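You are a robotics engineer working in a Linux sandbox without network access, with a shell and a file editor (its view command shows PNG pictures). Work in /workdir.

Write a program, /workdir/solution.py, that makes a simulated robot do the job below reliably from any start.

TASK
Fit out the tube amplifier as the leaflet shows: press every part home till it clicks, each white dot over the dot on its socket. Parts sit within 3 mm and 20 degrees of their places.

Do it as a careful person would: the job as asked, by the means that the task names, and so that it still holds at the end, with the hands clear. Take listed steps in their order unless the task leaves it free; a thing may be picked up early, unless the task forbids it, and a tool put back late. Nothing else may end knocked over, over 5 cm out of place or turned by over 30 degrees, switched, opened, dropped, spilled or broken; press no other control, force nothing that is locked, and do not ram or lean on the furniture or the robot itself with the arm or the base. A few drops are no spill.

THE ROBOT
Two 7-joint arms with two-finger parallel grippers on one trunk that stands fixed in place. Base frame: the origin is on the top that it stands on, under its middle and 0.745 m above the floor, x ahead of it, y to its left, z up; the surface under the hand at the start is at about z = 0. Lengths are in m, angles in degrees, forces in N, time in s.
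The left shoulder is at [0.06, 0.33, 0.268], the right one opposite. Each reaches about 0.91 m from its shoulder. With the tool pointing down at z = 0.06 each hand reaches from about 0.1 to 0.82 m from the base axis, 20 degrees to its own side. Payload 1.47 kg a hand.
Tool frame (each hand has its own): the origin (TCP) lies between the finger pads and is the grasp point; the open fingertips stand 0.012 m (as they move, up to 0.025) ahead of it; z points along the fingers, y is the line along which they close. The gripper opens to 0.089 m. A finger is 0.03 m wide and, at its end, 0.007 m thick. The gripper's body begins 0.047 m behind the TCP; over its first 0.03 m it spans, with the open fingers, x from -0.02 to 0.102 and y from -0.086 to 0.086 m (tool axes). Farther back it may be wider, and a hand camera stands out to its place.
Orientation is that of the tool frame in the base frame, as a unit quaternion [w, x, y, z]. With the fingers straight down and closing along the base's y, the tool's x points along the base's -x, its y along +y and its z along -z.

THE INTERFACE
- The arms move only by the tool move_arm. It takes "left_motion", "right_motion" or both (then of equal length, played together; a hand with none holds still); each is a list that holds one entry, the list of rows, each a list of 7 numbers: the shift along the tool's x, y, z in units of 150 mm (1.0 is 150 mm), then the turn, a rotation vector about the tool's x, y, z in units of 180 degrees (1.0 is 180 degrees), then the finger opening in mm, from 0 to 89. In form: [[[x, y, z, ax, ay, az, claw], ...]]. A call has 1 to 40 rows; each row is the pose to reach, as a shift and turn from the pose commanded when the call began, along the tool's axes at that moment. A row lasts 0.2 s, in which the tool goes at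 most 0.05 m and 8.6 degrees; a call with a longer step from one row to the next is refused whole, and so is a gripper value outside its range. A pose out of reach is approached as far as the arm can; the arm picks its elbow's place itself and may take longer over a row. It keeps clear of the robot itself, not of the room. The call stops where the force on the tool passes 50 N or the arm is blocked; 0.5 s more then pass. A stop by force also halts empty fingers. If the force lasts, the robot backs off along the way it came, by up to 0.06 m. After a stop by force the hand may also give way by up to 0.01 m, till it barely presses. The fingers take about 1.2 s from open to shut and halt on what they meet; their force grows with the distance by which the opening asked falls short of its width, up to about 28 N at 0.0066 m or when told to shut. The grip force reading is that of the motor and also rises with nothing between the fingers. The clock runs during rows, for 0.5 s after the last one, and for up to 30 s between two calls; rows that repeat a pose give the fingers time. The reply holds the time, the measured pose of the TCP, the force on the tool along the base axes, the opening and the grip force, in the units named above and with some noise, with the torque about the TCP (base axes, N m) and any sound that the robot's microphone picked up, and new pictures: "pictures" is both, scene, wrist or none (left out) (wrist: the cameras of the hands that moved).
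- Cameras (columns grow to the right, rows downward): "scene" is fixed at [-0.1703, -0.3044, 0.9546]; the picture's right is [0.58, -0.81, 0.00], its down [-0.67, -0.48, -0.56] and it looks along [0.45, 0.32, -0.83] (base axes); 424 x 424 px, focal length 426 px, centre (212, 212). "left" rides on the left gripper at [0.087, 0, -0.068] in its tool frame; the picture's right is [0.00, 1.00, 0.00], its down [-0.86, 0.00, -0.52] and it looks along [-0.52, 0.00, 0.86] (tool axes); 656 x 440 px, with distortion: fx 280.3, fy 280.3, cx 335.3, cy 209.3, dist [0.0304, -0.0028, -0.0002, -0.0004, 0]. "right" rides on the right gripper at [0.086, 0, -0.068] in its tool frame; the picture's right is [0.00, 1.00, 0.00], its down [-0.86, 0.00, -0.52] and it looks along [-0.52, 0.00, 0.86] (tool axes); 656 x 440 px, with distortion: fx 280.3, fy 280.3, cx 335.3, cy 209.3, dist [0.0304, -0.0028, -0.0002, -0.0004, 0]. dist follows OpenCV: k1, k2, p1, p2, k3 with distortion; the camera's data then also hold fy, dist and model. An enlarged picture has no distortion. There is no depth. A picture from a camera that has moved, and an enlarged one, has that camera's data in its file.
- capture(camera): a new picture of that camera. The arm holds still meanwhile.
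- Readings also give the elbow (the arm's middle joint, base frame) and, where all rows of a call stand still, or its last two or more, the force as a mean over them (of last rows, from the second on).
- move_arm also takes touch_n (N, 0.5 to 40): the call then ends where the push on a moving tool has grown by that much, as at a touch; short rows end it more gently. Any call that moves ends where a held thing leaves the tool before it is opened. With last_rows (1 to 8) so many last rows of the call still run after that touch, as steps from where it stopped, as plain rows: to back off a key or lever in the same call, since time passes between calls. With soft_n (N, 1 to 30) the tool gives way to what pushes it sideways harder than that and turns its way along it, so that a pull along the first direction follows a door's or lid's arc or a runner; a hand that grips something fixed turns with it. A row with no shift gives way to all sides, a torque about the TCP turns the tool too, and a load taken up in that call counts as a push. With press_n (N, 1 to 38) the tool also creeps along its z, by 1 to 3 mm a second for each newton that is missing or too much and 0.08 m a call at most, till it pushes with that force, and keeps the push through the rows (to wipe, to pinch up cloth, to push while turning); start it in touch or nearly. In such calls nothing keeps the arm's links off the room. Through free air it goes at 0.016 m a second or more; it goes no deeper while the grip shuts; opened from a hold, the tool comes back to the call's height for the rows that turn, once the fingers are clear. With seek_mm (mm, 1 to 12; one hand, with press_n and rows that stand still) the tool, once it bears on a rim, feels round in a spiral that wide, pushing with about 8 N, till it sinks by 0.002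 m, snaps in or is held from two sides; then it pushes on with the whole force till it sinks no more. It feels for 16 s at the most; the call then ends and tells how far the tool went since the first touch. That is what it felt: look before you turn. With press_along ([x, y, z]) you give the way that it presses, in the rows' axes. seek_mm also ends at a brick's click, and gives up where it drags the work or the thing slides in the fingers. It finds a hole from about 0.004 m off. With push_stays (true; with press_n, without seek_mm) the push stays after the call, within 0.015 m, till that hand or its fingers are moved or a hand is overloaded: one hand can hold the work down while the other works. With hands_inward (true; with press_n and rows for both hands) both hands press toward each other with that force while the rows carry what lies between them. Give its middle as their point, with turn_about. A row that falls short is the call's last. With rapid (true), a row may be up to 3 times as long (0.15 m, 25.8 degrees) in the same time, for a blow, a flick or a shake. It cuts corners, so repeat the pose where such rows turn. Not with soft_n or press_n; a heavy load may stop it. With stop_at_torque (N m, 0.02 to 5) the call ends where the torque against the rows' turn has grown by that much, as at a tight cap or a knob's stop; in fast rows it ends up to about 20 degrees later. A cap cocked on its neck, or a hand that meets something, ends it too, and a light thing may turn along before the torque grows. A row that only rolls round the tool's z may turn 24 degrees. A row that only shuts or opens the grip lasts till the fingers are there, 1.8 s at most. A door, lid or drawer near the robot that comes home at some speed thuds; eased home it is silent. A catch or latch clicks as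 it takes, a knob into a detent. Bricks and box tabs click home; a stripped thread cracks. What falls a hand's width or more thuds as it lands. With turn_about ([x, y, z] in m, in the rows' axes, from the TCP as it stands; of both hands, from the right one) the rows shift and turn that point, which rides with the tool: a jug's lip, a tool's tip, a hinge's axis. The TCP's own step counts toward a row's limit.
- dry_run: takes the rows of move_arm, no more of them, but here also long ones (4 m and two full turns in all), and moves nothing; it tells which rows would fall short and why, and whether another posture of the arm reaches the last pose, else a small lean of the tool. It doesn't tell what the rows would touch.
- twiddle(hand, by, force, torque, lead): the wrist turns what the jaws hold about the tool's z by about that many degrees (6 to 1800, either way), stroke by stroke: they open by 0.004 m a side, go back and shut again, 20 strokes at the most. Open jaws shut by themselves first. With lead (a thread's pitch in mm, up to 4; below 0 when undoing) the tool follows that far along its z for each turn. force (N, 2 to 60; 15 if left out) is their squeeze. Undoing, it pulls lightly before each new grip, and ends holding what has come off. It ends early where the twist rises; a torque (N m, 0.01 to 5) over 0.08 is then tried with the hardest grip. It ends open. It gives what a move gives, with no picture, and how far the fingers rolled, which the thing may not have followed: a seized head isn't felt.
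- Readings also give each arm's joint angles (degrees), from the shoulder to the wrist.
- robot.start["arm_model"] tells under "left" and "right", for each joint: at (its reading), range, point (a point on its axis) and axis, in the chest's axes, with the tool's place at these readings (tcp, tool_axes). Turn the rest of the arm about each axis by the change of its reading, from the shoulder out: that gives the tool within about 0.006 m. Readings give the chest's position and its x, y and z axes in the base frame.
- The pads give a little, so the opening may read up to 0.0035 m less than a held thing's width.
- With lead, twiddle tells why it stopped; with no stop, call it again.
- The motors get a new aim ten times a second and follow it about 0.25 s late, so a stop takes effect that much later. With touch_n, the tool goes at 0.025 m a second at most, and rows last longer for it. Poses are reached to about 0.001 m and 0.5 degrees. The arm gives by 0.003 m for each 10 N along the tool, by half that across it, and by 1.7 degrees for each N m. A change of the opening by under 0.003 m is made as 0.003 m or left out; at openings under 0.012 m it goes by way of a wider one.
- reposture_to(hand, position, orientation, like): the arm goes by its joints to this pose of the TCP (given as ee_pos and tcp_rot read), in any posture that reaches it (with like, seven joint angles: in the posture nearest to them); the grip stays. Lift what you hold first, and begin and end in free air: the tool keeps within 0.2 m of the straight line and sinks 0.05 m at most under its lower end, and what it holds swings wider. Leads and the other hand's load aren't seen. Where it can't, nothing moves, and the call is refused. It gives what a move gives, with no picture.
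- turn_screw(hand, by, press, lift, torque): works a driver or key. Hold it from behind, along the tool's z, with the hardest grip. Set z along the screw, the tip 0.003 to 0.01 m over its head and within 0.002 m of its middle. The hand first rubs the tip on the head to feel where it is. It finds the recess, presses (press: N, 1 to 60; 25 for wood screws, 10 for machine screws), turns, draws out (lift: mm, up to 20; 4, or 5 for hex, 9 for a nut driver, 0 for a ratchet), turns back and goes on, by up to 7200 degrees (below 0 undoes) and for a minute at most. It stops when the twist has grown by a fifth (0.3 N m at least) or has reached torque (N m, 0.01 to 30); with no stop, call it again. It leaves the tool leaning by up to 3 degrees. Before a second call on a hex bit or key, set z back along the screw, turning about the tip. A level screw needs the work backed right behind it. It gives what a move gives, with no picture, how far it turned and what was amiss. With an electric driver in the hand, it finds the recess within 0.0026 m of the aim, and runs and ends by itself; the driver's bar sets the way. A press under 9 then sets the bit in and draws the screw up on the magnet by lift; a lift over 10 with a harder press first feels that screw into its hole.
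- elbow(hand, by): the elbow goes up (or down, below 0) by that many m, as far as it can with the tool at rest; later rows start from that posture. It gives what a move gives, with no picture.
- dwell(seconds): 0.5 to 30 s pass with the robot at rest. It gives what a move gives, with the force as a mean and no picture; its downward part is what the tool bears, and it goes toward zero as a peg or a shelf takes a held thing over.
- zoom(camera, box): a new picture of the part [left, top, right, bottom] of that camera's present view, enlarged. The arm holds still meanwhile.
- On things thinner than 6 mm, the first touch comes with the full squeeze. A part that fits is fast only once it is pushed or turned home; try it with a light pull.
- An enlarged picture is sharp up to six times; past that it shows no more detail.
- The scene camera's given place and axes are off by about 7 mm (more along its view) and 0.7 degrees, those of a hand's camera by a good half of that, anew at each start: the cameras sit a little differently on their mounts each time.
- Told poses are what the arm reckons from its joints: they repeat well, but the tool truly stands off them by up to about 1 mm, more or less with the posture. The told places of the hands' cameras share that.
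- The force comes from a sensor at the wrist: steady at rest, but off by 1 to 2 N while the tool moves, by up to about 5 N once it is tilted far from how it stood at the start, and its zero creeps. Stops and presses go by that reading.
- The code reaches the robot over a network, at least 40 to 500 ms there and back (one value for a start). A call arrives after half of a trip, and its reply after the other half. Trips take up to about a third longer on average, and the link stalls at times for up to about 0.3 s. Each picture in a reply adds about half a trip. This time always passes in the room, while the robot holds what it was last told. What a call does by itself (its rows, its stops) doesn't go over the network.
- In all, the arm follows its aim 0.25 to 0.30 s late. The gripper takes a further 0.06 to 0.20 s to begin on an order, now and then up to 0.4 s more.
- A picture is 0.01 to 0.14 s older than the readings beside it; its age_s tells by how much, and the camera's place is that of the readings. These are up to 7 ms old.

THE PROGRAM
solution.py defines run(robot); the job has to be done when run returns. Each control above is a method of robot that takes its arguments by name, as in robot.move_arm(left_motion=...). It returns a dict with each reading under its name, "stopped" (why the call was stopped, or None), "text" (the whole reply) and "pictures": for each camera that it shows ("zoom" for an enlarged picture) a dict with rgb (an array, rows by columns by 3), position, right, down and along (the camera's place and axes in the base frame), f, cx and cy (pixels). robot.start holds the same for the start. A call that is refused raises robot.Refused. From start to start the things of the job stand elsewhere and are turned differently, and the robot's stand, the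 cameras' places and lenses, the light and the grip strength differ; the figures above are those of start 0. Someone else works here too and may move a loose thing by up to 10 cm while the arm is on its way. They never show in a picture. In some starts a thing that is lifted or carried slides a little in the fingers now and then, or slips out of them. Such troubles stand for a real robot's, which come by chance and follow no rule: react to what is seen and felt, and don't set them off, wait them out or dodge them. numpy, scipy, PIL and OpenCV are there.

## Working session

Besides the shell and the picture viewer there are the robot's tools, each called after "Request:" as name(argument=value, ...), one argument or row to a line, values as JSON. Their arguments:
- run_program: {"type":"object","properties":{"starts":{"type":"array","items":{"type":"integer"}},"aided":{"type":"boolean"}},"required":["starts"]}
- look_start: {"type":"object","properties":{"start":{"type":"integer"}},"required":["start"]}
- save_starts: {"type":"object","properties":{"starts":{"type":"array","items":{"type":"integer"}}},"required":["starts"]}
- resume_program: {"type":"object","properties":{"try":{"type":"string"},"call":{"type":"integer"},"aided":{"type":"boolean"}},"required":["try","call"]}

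Start 0 reads:
time_s: 0.0
left_ee_pos: [0.356, 0.1636, 0.3558]
left_tcp_rot: [-0.001, 0.0, 1.0, 0.0]
left_contact_force: [0.0, 0.0, 0.0]
left_moment: [0.0, 0.0, 0.0]
left_grip_width: 0.0888
left_grip_force: 0.1
left_joint angles: [61.2, -29.7, -23.4, 121.0, -11.3, 86.8, -138.7]
left_elbow: [0.0291, 0.4311, 0.5459]
right_ee_pos: [0.3512, -0.1738, 0.3317]
right_tcp_rot: [0.0, 0.001, 1.0, 0.0]
right_contact_force: [0.0, 0.0, 0.0]
right_moment: [0.0, 0.0, 0.0]
right_grip_width: 0.0888
right_grip_force: 0.1
right_joint angles: [61.3, -32.5, -24.5, 126.6, -13.0, 83.8, -138.2]
right_elbow: [0.023, -0.4429, 0.5411]
chest position: [0.0, -0.0, 0.2681]
chest axes: [[1.0, -0.0002, 0.0], [0.0002, 1.0, 0.0], [0.0, 0.0, 1.0]]
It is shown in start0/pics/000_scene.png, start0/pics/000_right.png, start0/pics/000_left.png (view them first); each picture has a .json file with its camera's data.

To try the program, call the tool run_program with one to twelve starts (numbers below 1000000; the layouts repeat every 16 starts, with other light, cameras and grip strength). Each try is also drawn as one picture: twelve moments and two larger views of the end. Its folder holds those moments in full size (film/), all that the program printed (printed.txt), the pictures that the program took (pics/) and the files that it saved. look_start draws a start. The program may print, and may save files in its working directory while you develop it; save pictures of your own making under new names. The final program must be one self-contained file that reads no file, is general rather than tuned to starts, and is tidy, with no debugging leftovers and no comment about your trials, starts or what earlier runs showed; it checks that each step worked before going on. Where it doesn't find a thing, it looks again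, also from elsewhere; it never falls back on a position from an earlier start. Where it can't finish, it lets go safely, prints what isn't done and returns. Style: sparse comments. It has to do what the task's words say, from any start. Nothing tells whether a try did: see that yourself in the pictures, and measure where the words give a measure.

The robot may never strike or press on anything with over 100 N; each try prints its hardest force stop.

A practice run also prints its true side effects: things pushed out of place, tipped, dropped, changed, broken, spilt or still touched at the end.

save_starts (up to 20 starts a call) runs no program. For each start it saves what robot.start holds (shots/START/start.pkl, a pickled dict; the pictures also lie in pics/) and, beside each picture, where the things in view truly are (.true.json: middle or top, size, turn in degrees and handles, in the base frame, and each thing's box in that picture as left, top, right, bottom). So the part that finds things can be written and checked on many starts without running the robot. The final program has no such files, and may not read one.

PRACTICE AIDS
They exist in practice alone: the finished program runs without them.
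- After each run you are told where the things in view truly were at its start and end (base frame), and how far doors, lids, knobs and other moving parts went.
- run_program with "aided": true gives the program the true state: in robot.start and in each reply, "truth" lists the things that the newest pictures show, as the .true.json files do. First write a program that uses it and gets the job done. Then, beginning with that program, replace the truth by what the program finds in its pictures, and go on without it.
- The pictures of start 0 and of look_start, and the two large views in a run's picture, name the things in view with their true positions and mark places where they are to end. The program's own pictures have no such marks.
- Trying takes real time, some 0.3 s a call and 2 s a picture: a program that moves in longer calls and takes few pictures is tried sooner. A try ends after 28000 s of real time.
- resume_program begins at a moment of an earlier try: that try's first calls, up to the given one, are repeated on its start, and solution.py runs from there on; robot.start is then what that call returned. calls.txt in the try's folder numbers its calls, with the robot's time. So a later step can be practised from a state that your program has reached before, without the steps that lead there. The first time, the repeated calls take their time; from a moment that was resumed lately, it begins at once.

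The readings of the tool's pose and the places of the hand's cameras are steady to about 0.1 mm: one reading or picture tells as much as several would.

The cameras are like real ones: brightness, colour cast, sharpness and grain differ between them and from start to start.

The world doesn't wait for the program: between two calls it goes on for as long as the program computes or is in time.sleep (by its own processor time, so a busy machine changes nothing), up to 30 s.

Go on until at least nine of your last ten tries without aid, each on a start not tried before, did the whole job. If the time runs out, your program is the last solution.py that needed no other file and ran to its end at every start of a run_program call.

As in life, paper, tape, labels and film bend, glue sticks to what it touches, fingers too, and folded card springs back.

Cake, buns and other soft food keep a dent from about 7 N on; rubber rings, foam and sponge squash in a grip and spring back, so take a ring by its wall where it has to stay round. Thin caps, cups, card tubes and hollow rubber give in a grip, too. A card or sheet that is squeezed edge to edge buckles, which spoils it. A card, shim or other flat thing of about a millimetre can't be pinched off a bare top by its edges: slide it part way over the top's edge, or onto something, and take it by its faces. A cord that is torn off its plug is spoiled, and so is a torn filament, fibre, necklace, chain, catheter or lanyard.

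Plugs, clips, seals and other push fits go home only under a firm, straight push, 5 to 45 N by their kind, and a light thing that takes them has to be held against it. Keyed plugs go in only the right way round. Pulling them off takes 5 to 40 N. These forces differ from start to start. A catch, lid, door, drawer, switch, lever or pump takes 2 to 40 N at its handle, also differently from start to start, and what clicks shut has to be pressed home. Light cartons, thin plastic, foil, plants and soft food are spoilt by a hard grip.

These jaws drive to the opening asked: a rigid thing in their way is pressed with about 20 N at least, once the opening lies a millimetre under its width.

```bash
cd /workdir; ls -laR . | head -50; for f in start0/pics/*.json; do echo $f; cat $f; echo; done; nproc; free -g; python3 -c "import numpy, scipy, cv2, PIL; print(numpy.__version__, scipy.__version__, cv2.__version__, PIL.__version__)"
```

```text
.:
total 16
drwxr-xr-x  4 agent agent 4096 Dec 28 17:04 .
drwxr-xr-x 22 root  root  4096 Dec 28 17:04 ..
drwxr-xr-x  2 agent agent 4096 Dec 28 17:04 pics
drwxr-xr-x  3 agent agent 4096 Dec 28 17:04 start0

./pics:
total 8
drwxr-xr-x 2 agent agent 4096 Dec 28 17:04 .
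drwxr-xr-x 4 agent agent 4096 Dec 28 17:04 ..

./start0:
total 12
drwxr-xr-x 3 agent agent 4096 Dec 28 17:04 .
drwxr-xr-x 4 agent agent 4096 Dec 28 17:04 ..
drwxr-xr-x 2 agent agent 4096 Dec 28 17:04 pics

./start0/pics:
total 1280
drwxr-xr-x 2 agent agent   4096 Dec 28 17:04 .
drwxr-xr-x 3 agent agent   4096 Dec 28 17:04 ..
-rw-r--r-- 1 agent agent    276 Jan  1  1970 000_left.json
-rw-r--r-- 1 agent agent 493981 Jan  1  1970 000_left.png
-rw-r--r-- 1 agent agent    275 Jan  1  1970 000_right.json
-rw-r--r-- 1 agent agent 468176 Jan  1  1970 000_right.png
-rw-r--r-- 1 agent agent    200 Jan  1  1970 000_scene.json
-rw-r--r-- 1 agent agent 321816 Jan  1  1970 000_scene.png
start0/pics/000_left.json
{"position": [0.2696, 0.1629, 0.4235], "right": [-0.0004, 1.0, -0.0001], "down": [0.8572, 0.0003, 0.5149], "along": [0.5149, 0.0001, -0.8572], "f": 280.3, "cx": 335.3, "cy": 209.3, "fy": 280.3, "dist": [0.0304, -0.0028, -0.0002, -0.0004, 0], "model": "radial", "age_s": 0.047}
start0/pics/000_right.json
{"position": [0.2648, -0.1726, 0.3983], "right": [0.0004, 1.0, -0.001], "down": [0.8567, 0.0002, 0.5158], "along": [0.5158, -0.001, -0.8567], "f": 280.3, "cx": 335.3, "cy": 209.3, "fy": 280.3, "dist": [0.0304, -0.0028, -0.0002, -0.0004, 0], "model": "radial", "age_s": 0.033}
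start0/pics/000_scene.json
{"position": [-0.1703, -0.3044, 0.9546], "right": [0.5827, -0.8127, 0.0], "down": [-0.6749, -0.4839, -0.5572], "along": [0.4528, 0.3246, -0.8304], "f": 426.5, "cx": 212.0, "cy": 212.0, "age_s": 0.029}
2
               total        used        free      shared  buff/cache   available
Mem:               3           0           3           0           0           3
Swap:              0           0           0
2.3.5 1.16.1 4.12.0 12.3.0
```

View /workdir/start0/pics/000_scene.png

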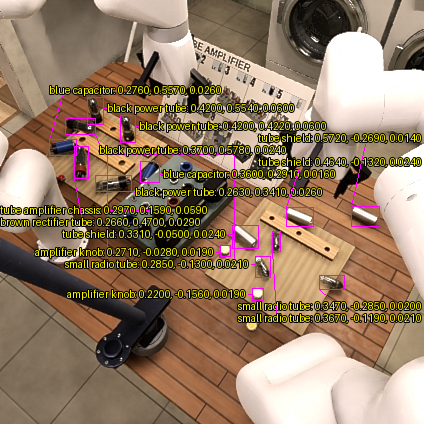

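View /workdir/start0/pics/000_right.png

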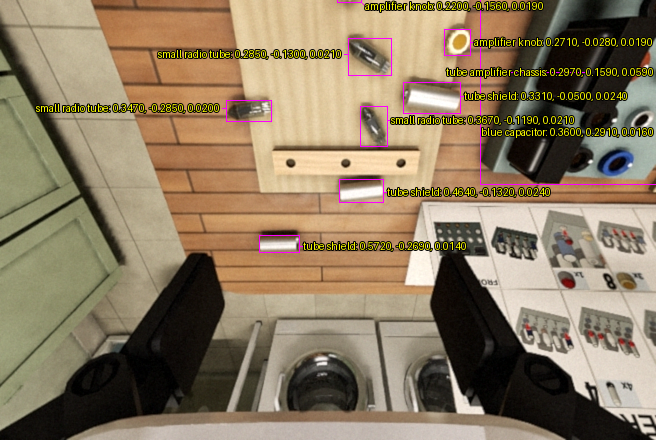

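View /workdir/start0/pics/000_left.png

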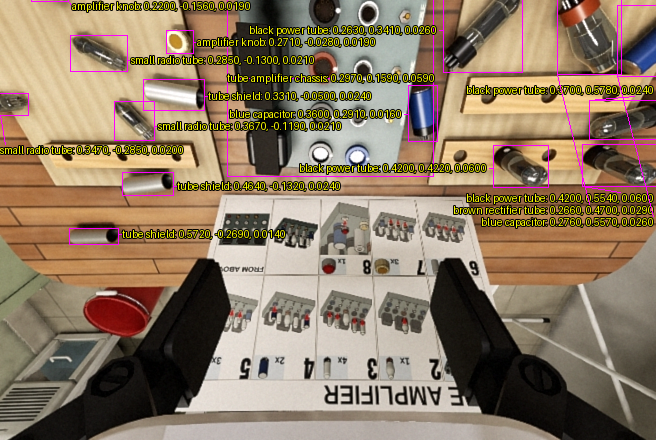

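Request:
save_starts(
  starts=[0,1,2,3,4,5,6,7,8,9,10,11,12,13,14,15],
)

```text
shots/0: start.pkl, pics/000_scene.true.json, pics/000_right.true.json, pics/000_left.true.json
shots/1: start.pkl, pics/000_scene.true.json, pics/000_right.true.json, pics/000_left.true.json
shots/2: start.pkl, pics/000_scene.true.json, pics/000_right.true.json, pics/000_left.true.json
shots/3: start.pkl, pics/000_scene.true.json, pics/000_right.true.json, pics/000_left.true.json
shots/4: start.pkl, pics/000_scene.true.json, pics/000_right.true.json, pics/000_left.true.json
shots/5: start.pkl, pics/000_scene.true.json, pics/000_right.true.json, pics/000_left.true.json
shots/6: start.pkl, pics/000_scene.true.json, pics/000_right.true.json, pics/000_left.true.json
shots/7: start.pkl, pics/000_scene.true.json, pics/000_right.true.json, pics/000_left.true.json
shots/8: start.pkl, pics/000_scene.true.json, pics/000_right.true.json, pics/000_left.true.json
shots/9: start.pkl, pics/000_scene.true.json, pics/000_right.true.json, pics/000_left.true.json
shots/10: start.pkl, pics/000_scene.true.json, pics/000_right.true.json, pics/000_left.true.json
shots/11: start.pkl, pics/000_scene.true.json, pics/000_right.true.json, pics/000_left.true.json
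shots/12: start.pkl, pics/000_scene.true.json, pics/000_right.true.json, pics/000_left.true.json
shots/13: start.pkl, pics/000_scene.true.json, pics/000_right.true.json, pics/000_left.true.json
shots/14: start.pkl, pics/000_scene.true.json, pics/000_right.true.json, pics/000_left.true.json
shots/15: start.pkl, pics/000_scene.true.json, pics/000_right.true.json, pics/000_left.true.json
```

Request:
look_start(
  start=1,
)

```text
time_s: 0.0
left_ee_pos: [0.366, 0.1402, 0.3181]
left_tcp_rot: [0.0, 0.0, 1.0, 0.001]
left_contact_force: [0.0, 0.0, 0.0]
left_moment: [0.0, 0.0, 0.0]
left_grip_width: 0.0888
left_grip_force: 0.1
left_joint angles: [64.0, -26.2, -25.7, 124.4, -11.3, 79.8, -137.3]
left_elbow: [0.0429, 0.4181, 0.5519]
right_ee_pos: [0.3769, -0.1059, 0.3574]
right_tcp_rot: [0.0, 0.0, 1.0, 0.0]
right_contact_force: [0.0, 0.0, 0.0]
right_moment: [0.0, 0.0, 0.0]
right_grip_width: 0.0888
right_grip_force: 0.1
right_joint angles: [47.1, -17.5, -9.8, 113.3, -3.0, 84.0, -141.9]
right_elbow: [0.04, -0.3638, 0.5629]
chest position: [-0.0003, -0.0, 0.2681]
chest axes: [[1.0, -0.0002, 0.0], [0.0002, 1.0, 0.0], [0.0, 0.0, 1.0]]
pictures: runs/002_start1/pics/000_scene.png, runs/002_start1/pics/000_right.png, runs/002_start1/pics/000_left.png
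```

```bash
cd /workdir; ls shots/0 shots/0/pics; python3 -c "
import json
d=json.load(open('shots/0/pics/000_scene.true.json'))
print(type(d))
for k in (d if isinstance(d,list) else d.items()): print(k)
"; python3 -c "
import pickle
d=pickle.load(open('shots/0/start.pkl','rb'))
for k,v in d.items():
    if k!='pictures': print(k, v)
    else: print({c:{a:(b if a!='rgb' else b.shape) for a,b in p.items()} for c,p in v.items()})
"
```

```text
shots/0:
pics
start.pkl

shots/0/pics:
000_left.json
000_left.png
000_left.true.json
000_right.json
000_right.png
000_right.true.json
000_scene.json
000_scene.png
000_scene.true.json
<class 'dict'>
('time_s', 0.0)
('things', [{'name': 'tube amplifier chassis', 'centre': [0.297, 0.159, 0.059], 'size': [0.27, 0.21, 0.117], 'yaw': 177.0, 'tilt': 0, 'foot_top_z': [0.0, 0.117], 'box': [107, 154, 234, 267]}, {'name': 'black power tube', 'centre': [0.42, 0.554, 0.06], 'size': [0.032, 0.032, 0.095], 'yaw': -82.0, 'tilt': 0, 'foot_top_z': [0.012, 0.107], 'box': [87, 97, 103, 124]}, {'name': 'black power tube', 'centre': [0.37, 0.578, 0.024], 'size': [0.032, 0.032, 0.095], 'yaw': 15.0, 'tilt': 90, 'foot_top_z': [0.004, 0.044], 'box': [65, 118, 95, 134]}, {'name': 'black power tube', 'centre': [0.42, 0.422, 0.06], 'size': [0.032, 0.032, 0.095], 'yaw': -60.0, 'tilt': 0, 'foot_top_z': [0.012, 0.107], 'box': [120, 115, 135, 142]}, {'name': 'black power tube', 'centre': [0.263, 0.341, 0.026], 'size': [0.032, 0.032, 0.095], 'yaw': -132.0, 'tilt': 91, 'foot_top_z': [0.005, 0.047], 'box': [95, 175, 131, 191]}, {'name': 'brown rectifier tube', 'centre': [0.266, 0.47, 0.029], 'size': [0.039, 0.039, 0.106], 'yaw': 137.0, 'tilt': 87, 'foot_top_z': [-0.002, 0.059], 'box': [74, 146, 88, 178]}, {'name': 'blue capacitor', 'centre': [0.276, 0.557, 0.026], 'size':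 [0.033, 0.033, 0.071], 'yaw': 54.0, 'tilt': 90, 'foot_top_z': [0.008, 0.045], 'box': [49, 139, 76, 155]}, {'name': 'blue capacitor', 'centre': [0.36, 0.291, 0.016], 'size': [0.033, 0.033, 0.071], 'yaw': -73.0, 'tilt': 90, 'foot_top_z': [-0.003, 0.036], 'box': [140, 161, 159, 182]}, {'name': 'small radio tube', 'centre': [0.347, -0.285, 0.02], 'size': [0.021, 0.021, 0.057], 'yaw': -171.0, 'tilt': 90, 'foot_top_z': [0.007, 0.033], 'box': [319, 275, 344, 289]}, {'name': 'tube shield', 'centre': [0.331, -0.05, 0.024], 'size': [0.028, 0.028, 0.064], 'yaw': -7.0, 'tilt': 89, 'foot_top_z': [0.006, 0.042], 'box': [232, 225, 258, 248]}, {'name': 'small radio tube', 'centre': [0.367, -0.119, 0.021], 'size': [0.021, 0.021, 0.057], 'yaw': 121.0, 'tilt': 90, 'foot_top_z': [0.009, 0.032], 'box': [272, 231, 280, 251]}, {'name': 'tube shield', 'centre': [0.464, -0.132, 0.024], 'size': [0.028, 0.028, 0.064], 'yaw': 8.0, 'tilt': 90, 'foot_top_z': [0.006, 0.043], 'box': [286, 207, 313, 226]}, {'name': 'small radio tube', 'centre': [0.285, -0.13, 0.021], 'size': [0.021, 0.021, 0.057], 'yaw': 150.0, 'tilt': 90, 'foot_top_z': [0.006, 0.035], 'box': [255, 256, 270, 277]}, {'name': 'tube shield', 'centre': [0.572, -0.269, 0.014], 'size': [0.028, 0.028, 0.064], 'yaw': 2.0, 'tilt': 90, 'foot_top_z': [-0.001, 0.029], 'box': [351, 206, 379, 226]}, {'name': 'amplifier knob', 'centre': [0.22, -0.156, 0.019], 'size': [0.025, 0.025, 0.017], 'yaw': -129.0, 'tilt': 0, 'foot_top_z': [0.01, 0.027], 'box': [252, 288, 263, 300]}, {'name': 'amplifier knob', 'centre': [0.271, -0.028, 0.019], 'size': [0.025, 0.025, 0.017], 'yaw': -24.0, 'tilt': 0, 'foot_top_z': [0.01, 0.027], 'box': [220, 245, 230, 256]}])
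stopped None
text time_s: 0.0
left_ee_pos: [0.356, 0.1636, 0.3558]
left_tcp_rot: [-0.001, 0.0, 1.0, 0.0]
left_contact_force: [0.0, 0.0, 0.0]
left_moment: [0.0, 0.0, 0.0]
left_grip_width: 0.0888
left_grip_force: 0.1
left_joint angles: [61.2, -29.7, -23.4, 121.0, -11.3, 86.8, -138.7]
left_elbow: [0.0291, 0.4311, 0.5459]
right_ee_pos: [0.3512, -0.1738, 0.3317]
right_tcp_rot: [0.0, 0.001, 1.0, 0.0]
right_contact_force: [0.0, 0.0, 0.0]
right_moment: [0.0, 0.0, 0.0]
right_grip_width: 0.0888
right_grip_force: 0.1
right_joint angles: [61.3, -32.5, -24.5, 126.6, -13.0, 83.8, -138.2]
right_elbow: [0.023, -0.4429, 0.5411]
chest position: [0.0, -0.0, 0.2681]
chest axes: [[1.0, -0.0002, 0.0], [0.0002, 1.0, 0.0], [0.0, 0.0, 1.0]]
time_s 0.0
left_ee_pos [0.356, 0.1636, 0.3558]
left_tcp_rot [-0.001, 0.0, 1.0, 0.0]
left_contact_force [0.0, 0.0, 0.0]
left_moment [0.0, 0.0, 0.0]
left_grip_width 0.0888
left_grip_force 0.1
left_joint angles [61.2, -29.7, -23.4, 121.0, -11.3, 86.8, -138.7]
left_elbow [0.0291, 0.4311, 0.5459]
right_ee_pos [0.3512, -0.1738, 0.3317]
right_tcp_rot [0.0, 0.001, 1.0, 0.0]
right_contact_force [0.0, 0.0, 0.0]
right_moment [0.0, 0.0, 0.0]
right_grip_width 0.0888
right_grip_force 0.1
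right_joint angles [61.3, -32.5, -24.5, 126.6, -13.0, 83.8, -138.2]
right_elbow [0.023, -0.4429, 0.5411]
chest position [0.0, -0.0, 0.2681]
chest axes [[1.0, -0.0002, 0.0], [0.0002, 1.0, 0.0], [0.0, 0.0, 1.0]]
{'scene': {'position': array([-0.1703, -0.3044,  0.9546]), 'right': array([ 0.5827, -0.8127,  0.    ]), 'down': array([-0.6749, -0.4839, -0.5572]), 'along': array([ 0.4528,  0.3246, -0.8304]), 'f': 426.5, 'cx': 212.0, 'cy': 212.0, 'age_s': 0.029, 'rgb': (424, 424, 3)}, 'right': {'position': array([ 0.2648, -0.1726,  0.3983]), 'right': array([ 4.e-04,  1.e+00, -1.e-03]), 'down': array([8.567e-01, 2.000e-04, 5.158e-01]), 'along': array([ 0.5158, -0.001 , -0.8567]), 'f': 280.3, 'cx': 335.3, 'cy': 209.3, 'fy': 280.3, 'dist': array([ 0.0304, -0.0028, -0.0002, -0.0004,  0.    ]), 'model': 'radial', 'age_s': 0.033, 'rgb': (440, 656, 3)}, 'left': {'position': array([0.2696, 0.1629, 0.4235]), 'right': array([-4.e-04,  1.e+00, -1.e-04]), 'down': array([8.572e-01, 3.000e-04, 5.149e-01]), 'along': array([ 5.149e-01,  1.000e-04, -8.572e-01]), 'f': 280.3, 'cx': 335.3, 'cy': 209.3, 'fy': 280.3, 'dist': array([ 0.0304, -0.0028, -0.0002, -0.0004,  0.    ]), 'model': 'radial', 'age_s': 0.047, 'rgb': (440, 656, 3)}}
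arm_model {'left': {'at': [61.19, -29.7, -23.4, 120.95, -11.33, 86.78, -138.75], 'range': [[-175.0, 175.0], [-116.0, 118.0], [-175.0, 175.0], [-3.0, 181.0], [-175.0, 175.0], [-95.0, 178.0], [-175.0, 175.0]], 'point': [[0.06, 0.33, 0.0], [0.06, 0.33, 0.0], [-0.01, 0.4572, 0.2545], [0.0285, 0.4306, 0.2784], [0.2989, 0.2138, 0.3348], [0.2989, 0.2138, 0.3348], [0.356, 0.1637, 0.2378]], 'axis': [[0.0, 0.0, -1.0], [0.8762, 0.482, 0.0], [0.2388, -0.4341, -0.8686], [0.6378, 0.7446, -0.1968], [-0.7508, 0.6581, 0.0568], [0.6592, 0.752, -0.0007], [0.0009, 0.0001, 1.0]], 'slides': [False, False, False, False, False, False, False], 'tcp': [0.3559, 0.1637, 0.088], 'tool_axes': [[-1.0, -0.0003, 0.0009], [-0.0003, 1.0, -0.0001], [-0.0009, -0.0001, -1.0]]}, 'right': {'at': [61.3, -32.55, -24.45, 126.58, -12.98, 83.76, -138.19], 'range': [[-175.0, 175.0], [-116.0, 118.0], [-175.0, 175.0], [-3.0, 181.0], [-175.0, 175.0], [-95.0, 178.0], [-175.0, 175.0]], 'point': [[0.06, -0.33, 0.0], [0.06, -0.33, 0.0], [-0.0157, -0.4683, 0.247], [0.0227, -0.4434, 0.2727], [0.2944, -0.2241, 0.3105], [0.2944, -0.2241, 0.3105], [0.3511, -0.1735, 0.2135]], 'axis': [[0.0, 0.0, 1.0], [-0.8771, 0.4803, 0.0], [-0.2584, -0.4719, 0.8429], [-0.6309, 0.7432, 0.2227], [0.7415, 0.6621, -0.109], [-0.6661, 0.7459, -0.0006], [0.0002, -0.0006, -1.0]], 'slides': [False, False, False, False, False, False, False], 'tcp': [0.3511, -0.1736, 0.0637], 'tool_axes': [[-1.0, 0.0008, -0.0002], [0.0008, 1.0, -0.0006], [0.0002, -0.0006, -1.0]]}}
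```

```bash
cd /workdir; mkdir -p tmp; python3 -c "
import pickle, cv2, numpy as np
for g in range(4):
    ims=[]
    for s in range(4*g,4*g+4):
        d=pickle.load(open(f'shots/{s}/start.pkl','rb'))
        im=d['pictures']['scene']['rgb']
        ims.append(cv2.resize(im,None,fx=2,fy=2,interpolation=cv2.INTER_CUBIC))
    m=np.vstack([np.hstack(ims[:2]),np.hstack(ims[2:])])
    cv2.imwrite(f'tmp/sc{g}.png',m[:,:,::-1])
"
python3 -c "
import json
for s in range(16):
    seen={}
    for c in ['scene','left','right']:
        d=json.load(open(f'shots/{s}/pics/000_{c}.true.json'))
        for t in d['things']:
            seen[(t['name'],tuple(t['centre']))]=t
    print('--',s,len(seen))
    for k,t in sorted(seen.items()):
        print('  ',t['name'][:14].ljust(14),t['centre'],t['size'] if s<2 else '',t['yaw'],t['tilt'],{a:b for a,b in t.items() if a not in ('name','centre','size','yaw','tilt','foot_top_z','box')} or '')
" > tmp/layouts.txt; head -130 tmp/layouts.txt
```

```text
-- 0 16
   amplifier knob [0.22, -0.156, 0.019] [0.025, 0.025, 0.017] -129.0 0 
   amplifier knob [0.271, -0.028, 0.019] [0.025, 0.025, 0.017] -24.0 0 
   black power tu [0.263, 0.341, 0.026] [0.032, 0.032, 0.095] -132.0 91 
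   black power tu [0.37, 0.578, 0.024] [0.032, 0.032, 0.095] 15.0 90 
   black power tu [0.42, 0.422, 0.06] [0.032, 0.032, 0.095] -60.0 0 
   black power tu [0.42, 0.554, 0.06] [0.032, 0.032, 0.095] -82.0 0 
   blue capacitor [0.276, 0.557, 0.026] [0.033, 0.033, 0.071] 54.0 90 
   blue capacitor [0.36, 0.291, 0.016] [0.033, 0.033, 0.071] -73.0 90 
   brown rectifie [0.266, 0.47, 0.029] [0.039, 0.039, 0.106] 137.0 87 
   small radio tu [0.285, -0.13, 0.021] [0.021, 0.021, 0.057] 150.0 90 
   small radio tu [0.347, -0.285, 0.02] [0.021, 0.021, 0.057] -171.0 90 
   small radio tu [0.367, -0.119, 0.021] [0.021, 0.021, 0.057] 121.0 90 
   tube amplifier [0.297, 0.159, 0.059] [0.27, 0.21, 0.117] 177.0 0 
   tube shield    [0.331, -0.05, 0.024] [0.028, 0.028, 0.064] -7.0 89 
   tube shield    [0.464, -0.132, 0.024] [0.028, 0.028, 0.064] 8.0 90 
   tube shield    [0.572, -0.269, 0.014] [0.028, 0.028, 0.064] 2.0 90 
-- 1 16
   amplifier knob [0.227, -0.135, 0.019] [0.025, 0.025, 0.017] -179.0 0 
   amplifier knob [0.276, -0.126, 0.019] [0.025, 0.025, 0.017] 169.0 0 
   black power tu [0.417, 0.38, 0.037] [0.032, 0.032, 0.095] 90.0 92 
   black power tu [0.42, 0.488, 0.06] [0.032, 0.032, 0.095] -115.0 0 
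   black power tu [0.501, 0.392, 0.017] [0.032, 0.032, 0.095] -23.0 89 
   black power tu [0.577, 0.525, 0.016] [0.032, 0.032, 0.095] -179.0 91 
   blue capacitor [0.289, 0.521, 0.026] [0.033, 0.033, 0.071] 20.0 90 
   blue capacitor [0.335, 0.535, 0.048] [0.033, 0.033, 0.071] -68.0 0 
   brown rectifie [0.295, 0.356, 0.029] [0.039, 0.039, 0.106] 11.0 87 
   small radio tu [0.306, -0.19, 0.021] [0.021, 0.021, 0.057] -176.0 90 
   small radio tu [0.39, -0.118, 0.021] [0.021, 0.021, 0.057] 180.0 90 
   small radio tu [0.459, -0.003, 0.011] [0.021, 0.021, 0.057] -1.0 90 
   tube amplifier [0.282, 0.137, 0.059] [0.27, 0.21, 0.117] -91.0 0 
   tube shield    [0.344, -0.26, 0.024] [0.028, 0.028, 0.064] -56.0 90 
   tube shield    [0.347, -0.109, 0.024] [0.028, 0.028, 0.064] -55.0 90 
   tube shield    [0.569, -0.201, 0.014] [0.028, 0.028, 0.064] 179.0 90 
-- 2 16
   amplifier knob [0.198, -0.245, 0.019]  -147.0 0 
   amplifier knob [0.229, -0.317, 0.019]  -21.0 0 
   black power tu [0.28, 0.224, 0.026]  -167.0 91 
   black power tu [0.322, 0.148, 0.026]  90.0 91 
   black power tu [0.414, 0.257, 0.036]  95.0 90 
   black power tu [0.416, 0.376, 0.06]  -80.0 0 
   blue capacitor [0.267, 0.344, 0.027]  118.0 90 
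   blue capacitor [0.549, 0.186, 0.017]  141.0 90 
   brown rectifie [0.524, 0.283, 0.019]  -18.0 87 
   small radio tu [0.422, -0.23, 0.02]  -127.0 90 
   small radio tu [0.456, -0.297, 0.02]  -151.0 90 
   small radio tu [0.466, -0.247, 0.02]  33.0 90 
   tube amplifier [0.315, -0.05, 0.059]  -90.0 0 
   tube shield    [0.289, -0.229, 0.024]  108.0 91 
   tube shield    [0.293, -0.304, 0.024]  98.0 90 
   tube shield    [0.335, -0.356, 0.024]  104.0 90 
-- 3 16
   amplifier knob [0.176, -0.189, 0.009]  -145.0 0 
   amplifier knob [0.216, -0.072, 0.012]  0.0 87 
   black power tu [0.416, 0.304, 0.037]  -86.0 91 
   black power tu [0.42, 0.372, 0.06]  -60.0 0 
   black power tu [0.457, 0.534, 0.025]  142.0 93 
   black power tu [0.469, 0.44, 0.025]  144.0 92 
   blue capacitor [0.293, 0.289, 0.027]  56.0 90 
   blue capacitor [0.377, 0.433, 0.027]  174.0 90 
   brown rectifie [0.287, 0.419, 0.029]  -29.0 87 
   small radio tu [0.317, -0.272, 0.021]  128.0 90 
   small radio tu [0.319, -0.316, 0.021]  69.0 90 
   small radio tu [0.484, -0.145, 0.017]  39.0 113 
   tube amplifier [0.309, 0.107, 0.059]  8.0 0 
   tube shield    [0.299, -0.213, 0.024]  -67.0 90 
   tube shield    [0.364, -0.25, 0.024]  172.0 90 
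   tube shield    [0.396, -0.062, 0.019]  -149.0 101 
-- 4 16
   amplifier knob [0.128, -0.11, 0.012]  109.0 87 
   amplifier knob [0.175, -0.205, 0.019]  177.0 0 
   black power tu [0.36, 0.301, 0.06]  -98.0 0 
   black power tu [0.365, 0.433, 0.06]  -117.0 0 
   black power tu [0.411, 0.505, 0.026]  -177.0 91 
   black power tu [0.502, 0.42, 0.016]  -168.0 91 
   blue capacitor [0.224, 0.332, 0.027]  164.0 90 
   blue capacitor [0.306, 0.632, 0.017]  -101.0 90 
   brown rectifie [0.231, 0.431, 0.029]  -159.0 87 
   small radio tu [0.292, 0.01, 0.01]  95.0 90 
   small radio tu [0.31, -0.204, 0.02]  167.0 90 
   small radio tu [0.419, -0.138, 0.02]  -180.0 90 
   tube amplifier [0.21, 0.125, 0.059]  -174.0 0 
   tube shield    [0.244, -0.179, 0.024]  -162.0 90 
   tube shield    [0.249, -0.333, 0.024]  22.0 89 
   tube shield    [0.321, -0.302, 0.024]  -38.0 90 
-- 5 16
   amplifier knob [0.152, -0.081, 0.009]  97.0 0 
   amplifier knob [0.248, -0.03, 0.019]  -109.0 0 
   black power tu [0.31, 0.326, 0.026]  86.0 91 
   black power tu [0.33, 0.453, 0.036]  83.0 90 
   black power tu [0.505, 0.511, 0.017]  -99.0 94 
   black power tu [0.572, 0.417, 0.016]  -10.0 91 
   blue capacitor [0.239, 0.554, 0.027]  173.0 90 
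   blue capacitor [0.462, 0.247, 0.016]  114.0 90 
   brown rectifie [0.254, 0.401, 0.029]  167.0 87 
   small radio tu [0.292, -0.131, 0.021]  122.0 90 
   small radio tu [0.456, -0.063, 0.02]  -8.0 90 
   small radio tu [0.54, -0.162, 0.011]  -172.0 90 
   tube amplifier [0.295, 0.149, 0.059]  -92.0 0 
   tube shield    [0.358, -0.034, 0.024]  61.0 90 
   tube shield    [0.377, -0.109, 0.024]  14.0 90 
   tube shield    [0.477, -0.112, 0.023]  69.0 109 
-- 6 16
   amplifier knob [0.162, -0.256, 0.009]  -44.0 0 
   amplifier knob [0.237, -0.141, 0.019]  31.0 0 
   black power tu [0.318, 0.294, 0.058]  -47.0 0 
   black power tu [0.367, 0.46, 0.06]  -85.0 0 
   black power tu [0.459, 0.17, 0.016]  -88.0 91 
   black power tu [0.556, 0.287, 0.016]  -15.0 91 
   blue capacitor [0.281, 0.445, 0.048]  -71.0 0 
   blue capacitor [0.509, 0.316, 0.016]  -42.0 90 
   brown rectifie [0.493, 0.427, 0.019]  155.0 87 
   small radio tu [0.36, -0.112, 0.017]  54.0 66 
   small radio tu [0.469, -0.154, 0.02]  80.0 89 
   small radio tu [0.49, -0.31, 0.015]  -45.0 108 
   tube amplifier [0.283, 0.053, 0.059]  -92.0 0 
   tube shield    [0.31, -0.31, 0.024]  -4.0 90 
   tube shield    [0.378, -0.278, 0.024]  12.0 90 
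   tube shield    [0.46, -0.222, 0.024]  -5.0 90 
-- 7 16
   amplifier knob [0.174, -0.233, 0.019]  -72.0 0 
   black power tu [0.222, 0.42, 0.026]  111.0 91 
   black power tu [0.245, 0.348, 0.026]  -5.0 91 
   black power tu [0.33, 0.238, 0.026]  -6.0 91 
   black power tu [0.528, 0.298, 0.016]  -1.0 91 
   blue capacitor [0.269, 0.178, 0.027]  92.0 90 
   blue capacitor [0.439, 0.393, 0.024]  1.0 103 
   brown rectifie [0.362, 0.519, 0.019]  -124.0 87 
   small radio tu [0.251, -0.282, 0.02]  -169.0 90 
   small radio tu [0.294, -0.162, 0.017]  122.0 117 
```

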